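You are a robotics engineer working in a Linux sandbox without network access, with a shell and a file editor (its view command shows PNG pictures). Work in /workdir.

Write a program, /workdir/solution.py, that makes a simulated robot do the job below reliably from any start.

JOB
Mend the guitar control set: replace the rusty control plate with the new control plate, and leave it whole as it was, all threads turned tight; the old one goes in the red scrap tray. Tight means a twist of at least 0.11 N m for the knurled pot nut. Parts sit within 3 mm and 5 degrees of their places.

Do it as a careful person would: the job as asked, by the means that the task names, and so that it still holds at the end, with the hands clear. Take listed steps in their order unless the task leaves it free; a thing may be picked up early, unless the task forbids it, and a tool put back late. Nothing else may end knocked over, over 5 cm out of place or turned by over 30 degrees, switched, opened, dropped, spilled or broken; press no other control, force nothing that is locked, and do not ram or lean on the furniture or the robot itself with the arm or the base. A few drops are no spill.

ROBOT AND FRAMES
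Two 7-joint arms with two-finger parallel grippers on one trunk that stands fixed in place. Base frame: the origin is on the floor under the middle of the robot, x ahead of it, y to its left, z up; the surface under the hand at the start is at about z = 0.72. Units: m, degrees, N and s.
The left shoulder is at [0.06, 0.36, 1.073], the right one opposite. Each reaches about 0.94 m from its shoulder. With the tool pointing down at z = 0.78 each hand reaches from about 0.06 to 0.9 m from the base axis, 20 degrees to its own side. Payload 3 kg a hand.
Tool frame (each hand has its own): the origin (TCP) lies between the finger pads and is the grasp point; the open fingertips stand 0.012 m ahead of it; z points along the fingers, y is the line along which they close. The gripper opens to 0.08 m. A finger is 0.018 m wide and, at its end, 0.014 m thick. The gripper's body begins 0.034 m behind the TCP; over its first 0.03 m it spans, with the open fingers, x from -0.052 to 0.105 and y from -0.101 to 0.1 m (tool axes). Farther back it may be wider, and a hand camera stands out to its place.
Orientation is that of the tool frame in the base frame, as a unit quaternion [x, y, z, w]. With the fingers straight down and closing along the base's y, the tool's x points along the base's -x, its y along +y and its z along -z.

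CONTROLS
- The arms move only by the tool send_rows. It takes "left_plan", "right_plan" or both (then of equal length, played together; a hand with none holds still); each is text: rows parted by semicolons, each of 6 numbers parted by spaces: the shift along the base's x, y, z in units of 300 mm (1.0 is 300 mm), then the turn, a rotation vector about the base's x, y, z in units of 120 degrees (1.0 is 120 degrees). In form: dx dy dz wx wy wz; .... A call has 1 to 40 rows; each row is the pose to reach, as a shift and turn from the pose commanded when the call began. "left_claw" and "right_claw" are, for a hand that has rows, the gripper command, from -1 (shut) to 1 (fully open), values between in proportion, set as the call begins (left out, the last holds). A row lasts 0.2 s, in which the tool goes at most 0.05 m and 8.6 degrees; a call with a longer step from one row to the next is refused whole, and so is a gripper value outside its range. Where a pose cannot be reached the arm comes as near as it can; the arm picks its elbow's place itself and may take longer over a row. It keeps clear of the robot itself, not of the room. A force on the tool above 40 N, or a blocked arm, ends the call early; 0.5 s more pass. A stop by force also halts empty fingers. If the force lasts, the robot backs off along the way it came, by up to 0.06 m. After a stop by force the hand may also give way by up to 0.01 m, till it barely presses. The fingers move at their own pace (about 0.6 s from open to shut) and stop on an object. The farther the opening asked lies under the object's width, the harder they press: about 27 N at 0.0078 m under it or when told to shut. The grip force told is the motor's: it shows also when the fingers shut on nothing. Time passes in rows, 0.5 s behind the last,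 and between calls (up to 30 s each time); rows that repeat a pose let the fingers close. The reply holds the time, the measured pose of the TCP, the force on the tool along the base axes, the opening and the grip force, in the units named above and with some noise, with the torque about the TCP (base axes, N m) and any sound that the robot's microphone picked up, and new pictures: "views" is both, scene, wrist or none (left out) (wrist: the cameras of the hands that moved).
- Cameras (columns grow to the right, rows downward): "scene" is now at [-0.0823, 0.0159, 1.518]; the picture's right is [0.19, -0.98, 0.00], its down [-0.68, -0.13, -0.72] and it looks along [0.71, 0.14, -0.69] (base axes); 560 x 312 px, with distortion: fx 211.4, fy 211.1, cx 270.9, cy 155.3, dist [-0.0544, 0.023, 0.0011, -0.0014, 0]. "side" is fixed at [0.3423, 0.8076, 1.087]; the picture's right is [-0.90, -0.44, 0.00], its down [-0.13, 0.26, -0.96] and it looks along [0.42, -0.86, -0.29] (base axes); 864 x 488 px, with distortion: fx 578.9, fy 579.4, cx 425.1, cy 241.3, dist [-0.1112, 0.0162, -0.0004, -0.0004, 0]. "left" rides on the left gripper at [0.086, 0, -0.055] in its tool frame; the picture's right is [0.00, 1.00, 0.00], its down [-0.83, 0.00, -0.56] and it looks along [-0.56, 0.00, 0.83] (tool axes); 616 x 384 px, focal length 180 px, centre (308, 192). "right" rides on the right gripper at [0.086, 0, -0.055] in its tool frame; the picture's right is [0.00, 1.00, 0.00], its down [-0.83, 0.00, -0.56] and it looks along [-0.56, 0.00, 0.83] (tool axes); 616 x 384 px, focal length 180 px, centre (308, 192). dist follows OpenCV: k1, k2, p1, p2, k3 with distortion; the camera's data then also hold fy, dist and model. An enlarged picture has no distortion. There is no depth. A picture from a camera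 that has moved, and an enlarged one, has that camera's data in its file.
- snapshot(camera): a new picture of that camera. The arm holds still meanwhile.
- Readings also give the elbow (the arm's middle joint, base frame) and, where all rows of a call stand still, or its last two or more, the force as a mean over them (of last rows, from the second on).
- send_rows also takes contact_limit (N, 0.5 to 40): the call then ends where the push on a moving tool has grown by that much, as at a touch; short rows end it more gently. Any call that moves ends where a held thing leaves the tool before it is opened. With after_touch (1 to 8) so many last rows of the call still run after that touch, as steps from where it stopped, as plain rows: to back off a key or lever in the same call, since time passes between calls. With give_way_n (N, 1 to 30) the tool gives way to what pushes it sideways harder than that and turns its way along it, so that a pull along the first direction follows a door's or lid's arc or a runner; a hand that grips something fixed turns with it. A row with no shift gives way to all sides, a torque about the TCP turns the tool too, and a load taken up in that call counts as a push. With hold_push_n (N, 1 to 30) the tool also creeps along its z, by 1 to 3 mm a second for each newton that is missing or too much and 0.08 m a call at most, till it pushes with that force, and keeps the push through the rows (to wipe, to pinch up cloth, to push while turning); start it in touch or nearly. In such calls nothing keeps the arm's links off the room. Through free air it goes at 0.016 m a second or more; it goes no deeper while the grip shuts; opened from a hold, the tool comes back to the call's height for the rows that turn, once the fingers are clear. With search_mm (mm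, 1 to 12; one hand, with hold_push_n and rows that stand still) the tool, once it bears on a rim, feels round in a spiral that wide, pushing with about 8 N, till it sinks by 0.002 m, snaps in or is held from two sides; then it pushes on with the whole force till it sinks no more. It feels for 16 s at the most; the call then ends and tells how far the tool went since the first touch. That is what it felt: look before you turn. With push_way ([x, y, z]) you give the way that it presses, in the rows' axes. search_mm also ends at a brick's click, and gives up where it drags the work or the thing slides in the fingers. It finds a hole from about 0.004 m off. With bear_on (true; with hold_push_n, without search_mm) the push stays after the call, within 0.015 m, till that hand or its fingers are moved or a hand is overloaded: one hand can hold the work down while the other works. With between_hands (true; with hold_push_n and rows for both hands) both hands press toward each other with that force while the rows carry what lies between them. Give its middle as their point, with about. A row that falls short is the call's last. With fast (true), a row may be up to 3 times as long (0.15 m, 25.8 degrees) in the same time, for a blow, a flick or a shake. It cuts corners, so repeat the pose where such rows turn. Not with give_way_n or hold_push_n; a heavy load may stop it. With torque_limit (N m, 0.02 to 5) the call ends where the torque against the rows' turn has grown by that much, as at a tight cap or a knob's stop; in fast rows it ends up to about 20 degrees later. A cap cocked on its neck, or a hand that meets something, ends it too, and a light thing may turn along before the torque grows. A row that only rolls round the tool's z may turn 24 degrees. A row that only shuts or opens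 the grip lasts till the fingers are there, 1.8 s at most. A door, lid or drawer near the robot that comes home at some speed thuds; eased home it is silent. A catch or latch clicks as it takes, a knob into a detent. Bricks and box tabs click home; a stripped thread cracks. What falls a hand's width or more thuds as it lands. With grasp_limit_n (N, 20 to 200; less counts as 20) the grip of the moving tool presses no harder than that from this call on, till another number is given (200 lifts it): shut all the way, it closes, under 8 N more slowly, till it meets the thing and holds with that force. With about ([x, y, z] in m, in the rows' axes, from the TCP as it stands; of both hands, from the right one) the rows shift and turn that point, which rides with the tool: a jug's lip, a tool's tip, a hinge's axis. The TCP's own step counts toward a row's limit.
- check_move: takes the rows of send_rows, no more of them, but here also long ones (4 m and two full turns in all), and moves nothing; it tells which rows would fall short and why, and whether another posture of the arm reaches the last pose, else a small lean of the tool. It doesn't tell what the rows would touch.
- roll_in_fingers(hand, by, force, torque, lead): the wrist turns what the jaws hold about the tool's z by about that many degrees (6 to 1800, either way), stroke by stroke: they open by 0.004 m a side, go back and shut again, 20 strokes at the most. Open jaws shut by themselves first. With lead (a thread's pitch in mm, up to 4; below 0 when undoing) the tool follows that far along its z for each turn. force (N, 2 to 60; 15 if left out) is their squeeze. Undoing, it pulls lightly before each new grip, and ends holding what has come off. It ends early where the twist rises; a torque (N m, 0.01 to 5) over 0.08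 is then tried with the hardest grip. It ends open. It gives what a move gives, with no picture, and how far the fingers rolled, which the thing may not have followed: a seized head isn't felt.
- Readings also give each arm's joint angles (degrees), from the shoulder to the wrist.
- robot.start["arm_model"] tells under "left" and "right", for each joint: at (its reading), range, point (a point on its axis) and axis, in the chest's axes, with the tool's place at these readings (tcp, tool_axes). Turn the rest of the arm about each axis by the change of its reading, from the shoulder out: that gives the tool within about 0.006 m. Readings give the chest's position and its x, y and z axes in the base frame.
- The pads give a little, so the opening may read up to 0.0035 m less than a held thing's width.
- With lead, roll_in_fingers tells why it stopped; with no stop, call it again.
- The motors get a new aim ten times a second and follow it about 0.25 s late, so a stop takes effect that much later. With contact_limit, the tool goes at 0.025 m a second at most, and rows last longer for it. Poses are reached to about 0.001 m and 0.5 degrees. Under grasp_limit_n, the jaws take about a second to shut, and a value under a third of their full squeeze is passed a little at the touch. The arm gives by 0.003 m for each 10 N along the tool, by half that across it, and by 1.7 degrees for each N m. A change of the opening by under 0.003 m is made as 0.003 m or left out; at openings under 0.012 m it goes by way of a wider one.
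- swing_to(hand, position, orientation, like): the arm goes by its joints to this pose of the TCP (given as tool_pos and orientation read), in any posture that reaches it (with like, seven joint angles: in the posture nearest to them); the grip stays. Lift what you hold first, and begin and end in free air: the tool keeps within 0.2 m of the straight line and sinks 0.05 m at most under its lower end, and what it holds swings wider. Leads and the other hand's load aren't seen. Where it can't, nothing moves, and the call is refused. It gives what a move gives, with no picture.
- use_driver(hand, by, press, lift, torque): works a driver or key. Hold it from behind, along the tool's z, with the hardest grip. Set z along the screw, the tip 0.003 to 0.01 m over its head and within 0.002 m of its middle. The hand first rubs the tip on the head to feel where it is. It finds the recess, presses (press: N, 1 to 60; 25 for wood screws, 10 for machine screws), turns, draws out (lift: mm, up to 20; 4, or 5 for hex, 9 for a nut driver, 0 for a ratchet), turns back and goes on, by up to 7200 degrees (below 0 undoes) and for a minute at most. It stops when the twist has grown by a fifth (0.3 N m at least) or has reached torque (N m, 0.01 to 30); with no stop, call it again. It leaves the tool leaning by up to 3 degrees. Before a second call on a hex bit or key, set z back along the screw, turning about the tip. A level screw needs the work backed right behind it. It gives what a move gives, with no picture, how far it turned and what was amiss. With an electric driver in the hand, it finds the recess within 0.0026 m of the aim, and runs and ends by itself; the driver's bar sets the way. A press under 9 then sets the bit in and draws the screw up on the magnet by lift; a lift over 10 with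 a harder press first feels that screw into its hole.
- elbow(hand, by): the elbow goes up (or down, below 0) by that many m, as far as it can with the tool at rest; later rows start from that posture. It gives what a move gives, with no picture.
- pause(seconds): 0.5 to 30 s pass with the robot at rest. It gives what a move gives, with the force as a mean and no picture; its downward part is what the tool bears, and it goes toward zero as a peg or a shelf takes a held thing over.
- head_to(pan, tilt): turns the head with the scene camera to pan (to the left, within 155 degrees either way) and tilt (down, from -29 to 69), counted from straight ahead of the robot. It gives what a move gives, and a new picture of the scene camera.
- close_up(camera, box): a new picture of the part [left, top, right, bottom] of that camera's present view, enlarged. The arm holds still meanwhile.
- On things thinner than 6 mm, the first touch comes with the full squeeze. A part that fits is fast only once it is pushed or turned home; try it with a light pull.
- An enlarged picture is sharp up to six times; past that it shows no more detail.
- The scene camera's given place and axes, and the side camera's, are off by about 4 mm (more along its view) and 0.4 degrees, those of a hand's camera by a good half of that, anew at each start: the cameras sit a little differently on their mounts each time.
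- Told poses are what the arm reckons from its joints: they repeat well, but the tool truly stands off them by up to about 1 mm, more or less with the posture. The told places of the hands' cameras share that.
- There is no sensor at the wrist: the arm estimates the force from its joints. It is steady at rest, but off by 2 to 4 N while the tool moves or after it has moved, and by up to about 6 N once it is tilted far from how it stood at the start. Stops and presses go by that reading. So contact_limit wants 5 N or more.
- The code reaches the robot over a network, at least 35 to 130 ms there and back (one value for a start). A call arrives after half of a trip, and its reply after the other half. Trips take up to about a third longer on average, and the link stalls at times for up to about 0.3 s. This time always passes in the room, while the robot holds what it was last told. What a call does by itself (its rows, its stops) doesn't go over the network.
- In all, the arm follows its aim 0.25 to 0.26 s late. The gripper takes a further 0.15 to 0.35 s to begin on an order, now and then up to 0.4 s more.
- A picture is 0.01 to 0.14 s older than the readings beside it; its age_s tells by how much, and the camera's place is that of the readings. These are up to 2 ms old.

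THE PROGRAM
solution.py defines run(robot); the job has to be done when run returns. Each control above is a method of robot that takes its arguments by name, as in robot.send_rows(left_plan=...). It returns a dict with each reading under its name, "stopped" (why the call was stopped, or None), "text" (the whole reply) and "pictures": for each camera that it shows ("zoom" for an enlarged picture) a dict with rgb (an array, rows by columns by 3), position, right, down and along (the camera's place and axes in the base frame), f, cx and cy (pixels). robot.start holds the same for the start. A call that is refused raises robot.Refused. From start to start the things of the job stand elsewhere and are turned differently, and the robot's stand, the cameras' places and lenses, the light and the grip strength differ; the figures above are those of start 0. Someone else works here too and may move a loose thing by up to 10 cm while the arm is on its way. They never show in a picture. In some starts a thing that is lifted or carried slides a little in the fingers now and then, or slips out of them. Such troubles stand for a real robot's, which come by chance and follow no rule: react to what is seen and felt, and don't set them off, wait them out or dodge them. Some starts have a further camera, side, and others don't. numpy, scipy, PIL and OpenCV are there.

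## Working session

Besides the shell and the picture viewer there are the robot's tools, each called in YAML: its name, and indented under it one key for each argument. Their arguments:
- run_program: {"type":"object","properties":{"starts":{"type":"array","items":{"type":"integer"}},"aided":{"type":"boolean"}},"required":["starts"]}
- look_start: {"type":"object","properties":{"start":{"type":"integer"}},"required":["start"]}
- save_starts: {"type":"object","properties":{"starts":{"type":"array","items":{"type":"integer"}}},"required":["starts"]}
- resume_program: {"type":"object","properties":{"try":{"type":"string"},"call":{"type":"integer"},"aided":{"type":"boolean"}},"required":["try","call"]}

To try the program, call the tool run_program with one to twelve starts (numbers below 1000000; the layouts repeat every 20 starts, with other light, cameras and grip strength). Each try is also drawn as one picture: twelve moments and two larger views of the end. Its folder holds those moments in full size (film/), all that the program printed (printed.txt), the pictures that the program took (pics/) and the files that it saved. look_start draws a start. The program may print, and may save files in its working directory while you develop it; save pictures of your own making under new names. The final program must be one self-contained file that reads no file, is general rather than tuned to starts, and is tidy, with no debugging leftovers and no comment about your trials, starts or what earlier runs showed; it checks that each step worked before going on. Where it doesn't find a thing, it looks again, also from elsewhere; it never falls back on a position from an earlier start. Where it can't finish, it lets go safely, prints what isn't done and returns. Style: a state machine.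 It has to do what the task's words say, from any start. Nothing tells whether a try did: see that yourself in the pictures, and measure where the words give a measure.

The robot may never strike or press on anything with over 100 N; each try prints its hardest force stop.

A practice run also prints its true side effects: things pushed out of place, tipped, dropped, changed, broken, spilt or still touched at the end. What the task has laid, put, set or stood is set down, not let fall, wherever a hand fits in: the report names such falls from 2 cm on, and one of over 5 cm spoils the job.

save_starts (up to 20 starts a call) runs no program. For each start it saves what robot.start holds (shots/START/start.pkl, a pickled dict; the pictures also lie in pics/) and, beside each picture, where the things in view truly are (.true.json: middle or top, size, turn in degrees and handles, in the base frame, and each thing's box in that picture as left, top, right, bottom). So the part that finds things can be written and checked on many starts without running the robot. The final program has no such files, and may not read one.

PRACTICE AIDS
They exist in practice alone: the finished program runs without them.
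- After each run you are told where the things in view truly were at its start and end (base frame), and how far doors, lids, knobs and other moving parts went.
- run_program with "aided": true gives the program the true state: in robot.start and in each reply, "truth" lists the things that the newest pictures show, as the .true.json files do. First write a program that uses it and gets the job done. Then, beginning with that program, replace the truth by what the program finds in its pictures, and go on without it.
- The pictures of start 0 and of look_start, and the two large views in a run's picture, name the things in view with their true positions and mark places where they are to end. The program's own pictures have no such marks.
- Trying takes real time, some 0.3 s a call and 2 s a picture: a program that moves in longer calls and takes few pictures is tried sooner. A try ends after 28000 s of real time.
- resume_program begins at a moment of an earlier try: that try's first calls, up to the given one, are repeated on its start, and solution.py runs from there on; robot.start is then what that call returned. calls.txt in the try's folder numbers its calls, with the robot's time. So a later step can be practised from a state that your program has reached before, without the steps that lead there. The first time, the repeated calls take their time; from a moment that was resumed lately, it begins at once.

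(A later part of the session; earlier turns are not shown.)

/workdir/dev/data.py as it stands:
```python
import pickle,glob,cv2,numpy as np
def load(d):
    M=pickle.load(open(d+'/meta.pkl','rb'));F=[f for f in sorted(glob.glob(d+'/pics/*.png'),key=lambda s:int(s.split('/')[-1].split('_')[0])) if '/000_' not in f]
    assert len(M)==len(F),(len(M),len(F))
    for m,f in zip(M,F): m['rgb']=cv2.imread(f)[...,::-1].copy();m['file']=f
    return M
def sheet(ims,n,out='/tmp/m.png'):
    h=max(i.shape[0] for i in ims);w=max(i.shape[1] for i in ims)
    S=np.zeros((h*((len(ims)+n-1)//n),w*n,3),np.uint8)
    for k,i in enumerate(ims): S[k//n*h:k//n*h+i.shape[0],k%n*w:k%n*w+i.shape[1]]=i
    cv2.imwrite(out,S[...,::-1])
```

```bash
cd /workdir/dev; cat src/d_job.py
```

```text
# ---------------------------------------------------------------- the job

class Thing:
    """Something on the bench. Its pose is that of the middle of its underside."""

    def __init__(self, name, shape, look, zoom, spread):
        self.name, self.shape, self.look, self.zoom, self.spread = name, shape, look, zoom, spread
        self.pose = None


class Part(Thing):
    """A thing that has a seat on the holder."""

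    def __init__(self, name, shape, look, zoom, spread, along, seat, width, grip_height, fitted=True):
        super().__init__(name, shape, look, zoom, spread)
        self.seat = level_pose([along, 0, seat])
        self.width, self.grip_height, self.fitted = width, grip_height, fitted
        self.in_hand = None


SLIDE_AND_TURN = (4 * MM, 4 * MM, 0, 0, 0, 3)
SLIDE = (4 * MM, 4 * MM, 0, 0, 0, 0)


class Mender:
    def __init__(self, robot):
        self.robot = robot
        self.arms = [Arm(robot, "left"), Arm(robot, "right")]
        self.arm = None
        self.holder = Thing("holder", None, HOLDER_LOOK, 2, SLIDE_AND_TURN)
        self.tray = Thing("tray", TRAY, TRAY_LOOK, 1.4, SLIDE_AND_TURN)
        names = list(zip(("outer", "middle"), POTS))
        self.knobs = [Part(f"{name} knob", KNOB, KNOB_LOOK, 3, SLIDE, along, KNOB_SEAT, 18.7 * MM, 14 * MM)
                      for name, along in names]
        self.nuts = [Part(f"{name} nut", NUT, NUT_LOOK, 4, SLIDE, along, NUT_SEAT, 14.4 * MM, 13.2 * MM)
                     for name, along in names]
        self.old = Part("rusty plate", PLATE, RUSTY_LOOK, 1.5, SLIDE_AND_TURN, 0, PLATE_SEAT, 32.9 * MM, 7.6 * MM)
        self.new = Part("new plate", PLATE, NEW_LOOK, 1.5, SLIDE_AND_TURN, 0, PLATE_SEAT, 32.9 * MM, 7.6 * MM, False)
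        self.parts = self.knobs + self.nuts + [self.old, self.new]
        self.held = None
        self.update_holder()

    # -- bookkeeping

    @property
    def level(self):
        return self.holder.pose[2]

    @property
    def clear_z(self):
        return self.level + 0.097

    def seat(self, part):
        return compose(self.holder.pose, part.seat)

    def update_holder(self):
        """Gives the holder the shape that it has with the parts now on it."""
        shape = []
        for knob, nut in zip(self.knobs, self.nuts):
            shape += placed(KNOB, knob.seat) if knob.fitted else shifted(SHAFT, knob.seat[0])
            shape += placed(NUT, nut.seat) if nut.fitted else shifted(BUSH, nut.seat[0])
        if self.old.fitted or self.new.fitted:
            shape += placed(PLATE, self.old.seat)
        self.holder.shape = shape + STAND

    def set_fitted(self, part, fitted):
        part.fitted = fitted
        self.update_holder()

    def facing_holder(self):
        """The heading square to the holder that looks away from the robot."""
        return wrap(self.holder.pose[5] + 90, 180)

    def engage(self, arm):
        if self.arm not in (None, arm):
            self.arm.withdraw()
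        self.arm = arm
        if not arm.calibrated:
            self.calibrate()
        return arm

    def engage_nearest(self, place):
        return self.engage(min(self.arms, key=lambda arm: apart(arm.shoulder, place) - 0.02 * (arm is self.arm)))

    # -- seeing

    def view_from(self, place, heading, height, zoom, back=0.0):
        arm = self.arm
        arm.travel(arm.drawn_in(hand_pose(place[:3] + height * UP - back * direction(heading), heading)), self.clear_z)
        return self.view(place, zoom)

    def view(self, place, zoom):
        view = self.arm.look(place, zoom)
        if self.held:
            view.block_out(self.held.shape, compose(view.hand, self.held.in_hand))
        return view

    def calibrate(self):
        """Finds the camera's mount from views all round the holder."""
        arm, holder = self.arm, self.holder
        self.sight(holder, hand_pose(point_on(holder.pose, height=0.13), self.facing_holder()))
        middle = point_on(holder.pose, height=0.035)
        views = [self.view_from(middle, arm.neutral(middle) + side * arm.side, height, 2)
                 for side, height in ((140, 0.065), (70, 0.10), (0, 0.075), (-70, 0.10), (-140, 0.065))]
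        mount, pose = arm.mount.copy(), holder.pose
        for reaches in ((14, 12, 10, 8, 6), (6, 4, 3, 2, 2)):
            pose, share = fit(views, holder.shape, pose, SLIDE_AND_TURN, reaches, mount)
        if share < 0.5:
            raise Setback(f"the {arm.name} camera's views of the holder disagree")
        arm.mount, arm.calibrated, holder.pose = mount, True, pose

    def sight(self, thing, hand, target=None):
        """Measures a thing from a pose of the hand, and searches for it if it is gone. Tells whether it had stayed."""
        self.arm.travel(self.arm.drawn_in(hand), self.clear_z)
        view = self.view(thing.pose if target is None else target, thing.zoom)
        pose, share = fit([view], thing.shape, thing.pose, thing.spread)
        if share < 0.45:
            self.search(thing, thing.pose, 0.14)
            return False
        stayed = apart(pose, thing.pose) < 4 * MM
        thing.pose = pose
        return stayed

    def search(self, thing, around, radius):
        """Looks for a thing from one place after another, and checks what might be it from near by."""
        centre = np.r_[around[:2], self.level + 9 * MM * (thing is self.new)]
        facing = self.facing_holder()
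        for turn, back in ((0, 0.04), (-70 * self.arm.side, 0.02), (50 * self.arm.side, 0.02)):
            view = self.view_from(centre, facing + turn, 0.10 + 0.5 * radius, 1.3, back)
            if thing is not self.holder:
                view.block_out(self.holder.shape, self.holder.pose)
            for guess, merit in candidates([view], thing.look, centre, radius):
                if merit > 0.55 and self.confirm(thing, guess):
                    return
        raise Setback(f"the {thing.name} is not to be seen")

    def confirm(self, thing, guess):
        facing = self.facing_holder()
        views = [self.view_from(guess, facing + turn * self.arm.side, 0.12, thing.zoom) for turn in (0, -90)]
        spread = np.array(thing.spread) + [0, 0, 4 * MM * (thing is self.new), 0, 0, 0]
        ways = (0, 180) if thing.look.yaw_period == 360 else (0,)
        pose, share = max((fit(views, thing.shape, guess + [0, 0, 0, 0, 0, way], spread) for way in ways),
                          key=lambda result: result[1])
        if share > 0.45:
            thing.pose = pose
        return share > 0.45

    def hover(self, thing, aim, height):
        """Comes to rest over the pose that aim() gives, once the thing is seen to stay where it is."""
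        for _ in range(4):
            hand = aim()
            if self.sight(thing, raised(hand, height), None if thing is not self.holder else raised(hand, -0.03)):
                self.arm.travel(raised(aim(), height), self.clear_z)
                return aim()
        raise Setback(f"the {thing.name} does not stay in one place")

    def free_spot(self, part):
        """A bare patch of the bench on the robot's side of the holder, and the pose of the hand over it."""
        arm, facing = self.arm, self.facing_holder()
        centre = self.holder.pose[:3] - 0.09 * direction(facing)
        view = self.view_from(centre, facing, 0.15, 1.3, 0.02)
        grid = level_grid(centre, 0.16, 2 * MM)
        logs, _, shown = level_maps([view], grid, self.level)
        clutter = np.sqrt(sum((slope ** 2).sum(2) for slope in np.gradient(logs, axis=(0, 1)))) + 1 - shown
        footprint, _, = stencils(rectangle(26, 60, 0), facing, 2 * MM)[1:]
        cost = cv2.dilate(cv2.blur(clutter, (2, 2)), (footprint > 0).astype(np.uint8))
        cost += np.linalg.norm(grid - self.seat(part)[:2], axis=2)
        cost[(grid - self.holder.pose[:2]) @ direction(facing)[:2] > -0.067] = np.inf
        for other in self.parts + [self.tray]:
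            if other.pose is not None and other is not part and not getattr(other, "fitted", False):
                corners = np.vstack([vertices for _, vertices in placed(other.shape, other.pose)])
                outline = cv2.convexHull(corners[:, :2].astype(np.float32))
                near = [cv2.pointPolygonTest(outline, tuple(spot), True) > -0.04 for spot in grid.reshape(-1, 2).tolist()]
                cost[np.reshape(near, cost.shape)] = np.inf
        spot = grid[np.unravel_index(cost.argmin(), cost.shape)]
        return hand_pose(np.r_[spot, self.level + part.grip_height], facing)

    # -- handling

    def clasp(self, part):
        self.arm.set_fingers(0)
        self.check_grip(part)

    def check_grip(self, part):
        if abs(self.arm.opening - part.width) > 2.5 * MM:
            raise Setback(f"the {part.name} is not in the fingers")

    def take(self, part, pose):
        """Notes that the part, which is at that pose, now goes with the hand."""
        self.held, part.in_hand = part, compose(inverse(self.arm.pose), pose)
        self.set_fitted(part, False)

    def release(self, margin=10 * MM):
        part, self.held = self.held, None
        part.pose = compose(self.arm.pose, part.in_hand)
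        self.arm.set_fingers(part.width + margin)

    def carry(self, goal):
        self.arm.travel(goal, self.clear_z, 0.025)
        self.check_grip(self.held)

    def set_down(self, goal):
        """Carries the held part over a pose of the hand, lowers it till it touches, and lets go."""
        arm, part = self.arm, self.held
        self.carry(raised(goal, self.clear_z - goal[2]))
        arm.move(raised(goal, 0.03), 0.02)
        arm.descend(raised(goal, 6 * MM))
        if not arm.feel(20 * MM):
            raise Setback(f"the {part.name} met nothing to rest on")
        self.check_grip(part)
        self.release()
        part.pose = level_pose(part.pose, part.pose[5])
        if abs(part.pose[2] - self.level) < 2.5 * MM:
            part.pose[2] = self.level
        arm.lift(0.035, 0.01)

    def park(self, goal):
        part = self.held
        self.set_down(goal)
        self.sight(part, self.arm.pose)

    def pick_round(self, part):
        """Takes a loose knob or nut off the bench."""
        arm = self.arm
        arm.set_fingers(part.width + 14 * MM)
        grip = self.hover(part, lambda: hand_pose(part.pose[:3] + part.grip_height * UP, self.facing_holder()), 0.04)
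        arm.descend(raised(grip, 3 * MM))
        if not arm.feel(8 * MM):
            raise Setback(f"the fingers met nothing beside the {part.name}")
        arm.lift(part.grip_height - FINGERTIP + 0.3 * MM)
        arm.settle(np.r_[grip[:2], arm.pose[2], grip[3:]])
        self.clasp(part)
        self.take(part, level_pose(np.r_[grip[:2], arm.pose[2] - part.grip_height], part.pose[5]))

    def over_pot(self, part, height):
        return self.hover(self.holder, lambda: hand_pose(self.seat(part)[:3] + part.grip_height * UP,
                                                         self.facing_holder()), height)

    def feel_plate(self, grip):
        """Lowers the open fingers onto the plate round a pot; returns the hand's height at the touch."""
        floor = self.level + NUT_SEAT + FINGERTIP
        self.arm.descend(raised(grip, floor + 4 * MM - grip[2]))
        if not self.arm.feel(9 * MM):
            raise Setback("the fingers did not meet the plate")
        floor = self.arm.pose[2]
        self.arm.lift(1.5 * MM)
        return floor

    def begin_stroke(self, nut, axis, z, heading):
        """Swings the open fingers round a nut and shuts them on it."""
        arm = self.arm
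        arm.roll(heading - arm.heading(arm.pose))
        arm.settle(hand_pose(np.r_[axis[:2], z], heading), 0.4 * MM)
        self.clasp(nut)

    def yields_to_pull(self):
        """Pulls lightly at what the fingers hold; tells whether it comes along."""
        before = self.arm.pose[2]
        self.arm.lift(2 * MM)
        if self.arm.pose[2] - before > 1.2 * MM:
            return True
        self.arm.lift(-2 * MM)
        return False

    def plan_plate(self, start, goals):
        """The arm, the grip and the goal that carry a plate with the least lean of the hand."""
        plans = []
        for arm in self.arms:
            for way in (0, 180):
                for lean in range(-16, 17, 2):
                    grip = hand_pose([POTS[1], 0, self.new.grip_height], way, lean)
                    for index, goal in enumerate(goals):
                        ends = compose(start, grip), compose(goal, grip)
                        if all(arm.reaches(end) for end in ends):
                            effort = sum(arm.stretch(end) * 10 + abs(arm.heading(end) - arm.neutral(end)) / 50 for end in ends)
                            plans.append((abs(lean) + effort, arm, grip, index))
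        if not plans:
            raise Setback("neither arm reaches both ends of the plate's way")
        return min(plans, key=lambda plan: plan[0])[1:]

    def measure_held(self, spread, zoom):
        """Measures how the held part sits in the fingers."""
        part = self.held
        expected = compose(self.arm.pose, part.in_hand)
        view = self.arm.look(expected, zoom)
        pose, share = fit([view], part.shape, expected, spread)
        return compose(inverse(view.hand), pose), share

    # -- states

    def survey(self):
        views = [View(self.robot.start["pictures"][arm.name], arm.pose, arm.opening, arm.mount) for arm in self.arms]
        self.holder.pose = candidates(views, HOLDER_LOOK, [0.62, 0, BOARD_Z], 0.36)[0][0]
        for arm in self.arms:
            arm.withdraw()
        self.engage_nearest(self.seat(self.knobs[0]))
        self.search(self.tray, self.holder.pose, 0.30)
        self.search(self.new, self.holder.pose, 0.30)

    def pull_knob(self, knob):
        arm = self.engage_nearest(self.seat(knob))
        spot = self.free_spot(knob)
        arm.set_fingers(knob.width + 14 * MM)
        grip = self.over_pot(knob, 0.035)
        arm.descend(grip)
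        self.clasp(knob)
        self.take(knob, level_pose(arm.pose[:3] - knob.grip_height * UP, self.holder.pose[5]))
        arm.lift(SHAFT_TOP - KNOB_SEAT + 7 * MM, 2 * MM)
        self.check_grip(knob)
        self.park(spot)

    def undo_nut(self, nut):
        arm = self.engage_nearest(self.seat(nut))
        spot = self.free_spot(nut)
        arm.set_fingers(nut.width + 10 * MM)
        axis = self.over_pot(nut, 0.035)
        floor = self.feel_plate(axis)
        for stroke in range(16):
            z = floor + 0.8 * MM + min(stroke * STROKE_LEAD, THREAD_TOP - NUT_SEAT)
            self.begin_stroke(nut, axis, z, arm.neutral(axis) - STROKE / 2)
            arm.roll(STROKE, STROKE_LEAD)
            if stroke > 5 and self.yields_to_pull():
                break
            arm.set_fingers(nut.width + 10 * MM)
        else:
            raise Setback(f"the {nut.name} does not come off")
        self.take(nut, level_pose(arm.pose[:3] - nut.grip_height * UP))
        arm.lift(SHAFT_TOP - THREAD_TOP + 5 * MM)
        self.check_grip(nut)
        self.park(spot)

    def scrap_plate(self, plate):
        floors = [level_pose([0, 0, 4 * MM], way) for way in (0, 180)]
        arm, grip, index = self.plan_plate(self.seat(plate), [compose(self.tray.pose, floor) for floor in floors])
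        self.engage(arm).set_fingers(plate.width + 16 * MM)
        hand = self.hover(self.holder, lambda: compose(self.seat(plate), grip), 0.05)
        arm.descend(hand)
        self.clasp(plate)
        self.take(plate, self.seat(plate))
        arm.lift(SHAFT_TOP - PLATE_SEAT + 12 * MM)
        self.check_grip(plate)
        plate.in_hand, share = self.measure_held((3 * MM, 3 * MM, 3 * MM, 2, 2, 3), 1.5)
        self.set_down(self.hover(self.tray, lambda: compose(compose(self.tray.pose, floors[index]), inverse(plate.in_hand)), 0.09))
        self.sight(plate, raised(arm.pose, 0.05))

    def fit_plate(self, plate):
        arm, grip, _ = self.plan_plate(plate.pose, [self.seat(plate)])
        self.engage(arm).set_fingers(plate.width + 16 * MM)
        self.confirm(plate, plate.pose)
        arm.descend(self.hover(plate, lambda: compose(plate.pose, grip), 0.07))
        self.clasp(plate)
        self.take(plate, plate.pose)
        arm.lift(0.02)
        self.check_grip(plate)
        plate.in_hand, share = self.measure_held((3 * MM, 3 * MM, 3 * MM, 2, 2, 3), 1.5)

        def aim():
            return compose(self.seat(plate), inverse(plate.in_hand))

        self.hover(self.holder, aim, 0.05)
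        arm.move(raised(aim(), 0.03))
        plate.in_hand, share = self.measure_held((1 * MM, 1 * MM, 1 * MM, 1, 1, 1), 1.5)
        arm.descend(raised(aim(), 0.026))
        arm.feel(14 * MM) or arm.settle(raised(aim(), 0.012)) or arm.feel(16 * MM)
        self.measure_held((1 * MM, 1 * MM, 1 * MM, 1, 1, 1), 1.5)
        if arm.pose[2] - aim()[2] > 2.5 * MM:
            raise Setback("the new plate does not go down over the pots")
        self.release()
        self.set_fitted(plate, True)
        arm.lift(0.05, 0.01)

    def tighten_nut(self, nut):
        arm = self.engage_nearest(self.seat(nut))
        self.pick_round(nut)
        axis = self.over_pot(nut, 0.04)
        self.measure_held(SLIDE, 6)
        start = arm.neutral(axis) + STROKE / 2
        top = hand_pose(axis[:3] + (THREAD_TOP - NUT_SEAT) * UP, start)
        arm.move(raised(top, 0.022))
        arm.descend(raised(top, 5 * MM))
        if not arm.feel(9 * MM, 6):
            raise Setback(f"the {nut.name} did not meet its thread")
        z = arm.pose[2]
        arm.lift(-1 * MM)
        arm.roll(-STROKE, -STROKE_LEAD)
        self.release()
        self.set_fitted(nut, True)
        arm.lift(1 * MM)
        arm.roll(self.facing_holder() - arm.heading(arm.pose))
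        floor = self.feel_plate(axis)
        for stroke in range(1, 16):
            self.begin_stroke(nut, axis, max(z - stroke * STROKE_LEAD, floor + 0.5 * MM + STROKE_LEAD), start)
            if stroke > 6 and arm.roll(-45, 0, 4, torque_limit=TIGHT_TWIST):
                break
            arm.roll(start - STROKE - arm.heading(arm.pose), -STROKE_LEAD)
            if stroke == 2 and self.yields_to_pull():
                raise Setback(f"the {nut.name} has not caught its thread")
            arm.set_fingers(nut.width + 10 * MM)
        else:
            raise Setback(f"the {nut.name} does not get tight")
        arm.set_fingers(nut.width + 10 * MM)
        arm.lift(0.04, 0.01)

    def push_knob(self, knob):
        arm = self.engage_nearest(self.seat(knob))
        self.pick_round(knob)
        home = self.over_pot(knob, 0.035)
        self.measure_held(SLIDE, 5)
        arm.descend(raised(home, SHAFT_TOP - KNOB_SEAT + 3 * MM))
        arm.feel(18 * MM, 6)
        arm.feel(arm.pose[2] - home[2] + 12 * MM, 25)
        self.measure_held(SLIDE, 5)
        self.release()
        self.set_fitted(knob, True)
        arm.lift(0.035, 0.01)

    def inspect(self):
        self.sight(self.holder, hand_pose(point_on(self.holder.pose, height=0.11), self.facing_holder()))
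        self.arm.withdraw()

    def work(self):
        steps = ([(self.survey,)] + [(self.pull_knob, knob) for knob in self.knobs] + [(self.undo_nut, nut) for nut in self.nuts]
                 + [(self.scrap_plate, self.old), (self.fit_plate, self.new)] + [(self.tighten_nut, nut) for nut in self.nuts]
                 + [(self.push_knob, knob) for knob in self.knobs] + [(self.inspect,)])
        for step, *what in steps:
            step(*what)


def run(robot):
    Mender(robot).work()
```

```bash
cd /workdir/dev; cat src/z_hooks.py; cat rd.py; ls; ls /workdir /workdir/tries 2>/dev/null
```

```text
# ---------------------------------------------------------------- DEV HOOKS
import pickle as _pk, traceback as _tb, time as _time
np.set_printoptions(precision=1, suppress=True, linewidth=200)
_log = open('log.txt', 'w'); _META = []; _FITS = []; _T = {'t': 0, 'n': 0, 'truth': {}}
def _L(*a):
    _log.write(f"{_T['n']:4d} {_T['t']:6.1f} " + ' '.join(str(x) for x in a) + '\n'); _log.flush()
def _P(p): return str(np.r_[np.array(p[:3]) * 1000, p[3:]])
_read = Arm.read
def _read2(self, r):
    _read(self, r); _T['t'] = r['t']; _T['r'] = r; _T['arm'] = self; return r
Arm.read = _read2
class _Robot:
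    def __init__(s, r): s._r = r; s.start = r.start; s.Refused = r.Refused
    def __getattr__(s, k):
        f = getattr(s._r, k)
        def g(**a):
            _T['n'] += 1; r = f(**a)
            if r.get('pictures'):
                _META.append(dict(n=_T['n'], t=_T['t'], truth=r.get('truth'), cam=a.get('camera')))
                cur = {}
                for t in r.get('truth') or []:
                    if 'centre' in t: cur.setdefault(t['name'], []).append((t['centre'], t.get('yaw'), t.get('tilt')))
                for n, v in cur.items():
                    for e in v:
                        if e not in _T['truth'].setdefault(n, []): _L('      TRUE', n, *e)
                    _T['truth'][n] = (_T['truth'][n] + v)[-6:] if len(v) == 1 and 'kn' in n else v
            return r
        return g
_play = Arm.play
def _play2(self, rows, opening=None, **k):
    s = _play(self, rows, opening, **k); r = _T['r']; h = self.name
    extra = [l[:170] for l in r['text'].split('\n') if not l.startswith(('t:', 'left_', 'right_', 'chest', 'head', 'right j', 'left j'))]
    tl = np.degrees(np.arccos(np.clip(-turn_of(self.pose).apply([0, 0, 1])[2], -1, 1)))
    _L('   ', h[0], len(rows), _P(np.array(rows[-1])), '' if opening is None else f'o={opening*1000:.0f}', k or '', '->', self.pose[:3] * 1000,
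       f'h={self.heading(self.pose):.1f} tl={tl:.1f} w={self.opening*1000:.1f} g={r[h+"_grip_force"]} F={r[h+"_force"]} Mz={r[h+"_moment"][2]}', extra or '')
    return s
Arm.play = _play2
_vinit = View.__init__
def _vinit2(self, picture, hand, opening, mount):
    _vinit(self, picture, hand, opening, mount)
    self.n = _T['n']
    if _META and _META[-1]['n'] == self.n:
        _META[-1].update(hand=hand.copy(), opening=opening, mount=mount.copy(), f=picture['f'], cx=picture['cx'], cy=picture['cy'], told=picture['position'])
View.__init__ = _vinit2
_fit = fit
def fit(views, shape, pose, spread, *a, **k):
    p, q = _fit(views, shape, pose, spread, *a, **k)
    name = next((n for n in ('KNOB', 'NUT', 'PLATE', 'TRAY') if globals()[n] is shape), 'HOLDER')
    _L('  fit', name, [v.n for v in views], f'q={q:.2f}', _P(p), 'd', _P(p - pose), '' if len(a) < 2 else _P(a[1]))
    _FITS.append(dict(name=name, views=[v.n for v in views], start=np.array(pose), pose=p.copy(), q=q, spread=spread, state=_T.get('state'), fitted=[x.fitted for x in _T['job'].parts],
                      held=_T['job'].held and (_T['job'].held.name, _T['job'].held.in_hand.copy())))
    return p, q
_cand = candidates
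def candidates(views, look, *a, **k):
    c = _cand(views, look, *a, **k); _L('  cand', [v.n for v in views], [f'{m:.2f} {_P(p[[0,1,2,5]])}' for p, m in c]); return c
def _wrapm(name):
    f = getattr(Mender, name)
    def g(self, *a, **k):
        _T['job'] = self
        if name in _STATES: _T['state'] = name; _save(); _snap(self, name)
        _L('==' if name in _STATES else ' -', name, *[getattr(x, 'name', '') for x in a])
        try: return f(self, *a, **k)
        except Setback as e:
            if name in _STATES: _L('!! SETBACK', name, e); _print('setback', _T['n'], name, e)
            raise
    setattr(Mender, name, g)
_SNAP = {}
def _snap(job, name):
    _SNAP[_T['n']] = _pk.dumps(dict(state=name, things=[{k: v for k, v in vars(t).items() if k not in ('look', 'shape')} for t in [job.holder, job.tray] + job.parts],
        arms=[(a.mount, a.calibrated) for a in job.arms], arm=job.arm and job.arm.name))
def _save(): _pk.dump(dict(meta=_META, fits=_FITS, snap=_SNAP), open('meta.pkl', 'wb'))
_STATES = [n for n in ('survey', 'pull_knob', 'undo_nut', 'scrap_plate', 'fit_plate', 'screw_nut', 'tighten_nut', 'push_knob', 'inspect', 'recover') if hasattr(Mender, n)]
for _n in _STATES + ['calibrate', 'search', 'free_spot', 'set_down', 'pick_round']:
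    if hasattr(Mender, _n): _wrapm(_n)
_print = print; _run = run
def run(robot):
    t0 = _time.process_time()
    try: _run(_Robot(robot))
    except Exception:
        _L(_tb.format_exc()); _print(_tb.format_exc()[-300:])
    _save(); _print('calls', _T['n'], 't', _T['t'], 'cpu', round(_time.process_time() - t0))
import pickle,glob,json,os,sys
exec(open('/workdir/dev/src/a_head.py').read()+open('/workdir/dev/src/b_vision.py').read())
from data import sheet
np.set_printoptions(precision=2,suppress=True,linewidth=200)
def rundir(r): return glob.glob(f'/workdir/runs/{r}*')[0]
class Run:
    def __init__(s,r):
        s.d=rundir(r);D=pickle.load(open(s.d+'/meta.pkl','rb'));s.meta={m['n']:m for m in D['meta'] if 'hand' in m};s.files=dict(zip([m['n'] for m in D['meta']],[f for f in sorted(glob.glob(s.d+'/pics/*.png'),key=lambda f:int(f.split('/')[-1].split('_')[0])) if '/000_' not in f]));s.fits=D['fits'];s.snap=D['snap']
    def file(s,n): return s.files[n]
    def view(s,n,mount=None):
        m=s.meta[n];rgb=cv2.imread(s.file(n))[...,::-1]
        v=View(dict(rgb=rgb,f=m['f'],cx=m['cx'],cy=m['cy']),m['hand'],m['opening'],m['mount'] if mount is None else mount);v.rgb=rgb.copy();v.n=n;return v
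def draw(v,shape,pose,col=(0,255,0),im=None):
    im=v.rgb.copy() if im is None else im
    pts,_=visible_edges(v,shape,pose)
    for u in v.project(pose[:3]+turn_of(pose).apply(pts)): cv2.circle(im,tuple(int(round(a*8)) for a in u),5,col,-1,cv2.LINE_AA,3)
    cv2.putText(im,str(v.n),(3,14),0,.5,(255,255,0),1)
    return im
def P(p): return np.r_[np.array(p[:3])*1000,p[3:]]
build.sh
data.py
e1.py
e2.py
e3.py
e4.py
e5.py
e6.py
g1.pkl
g1.py
g2.py
g3.py
lib0.py
mont.py
rd.py
src
t1.py
t2.py
t3.py
vis0.py
/workdir:
dev
pics
runs
shots
solution.py
start0
```

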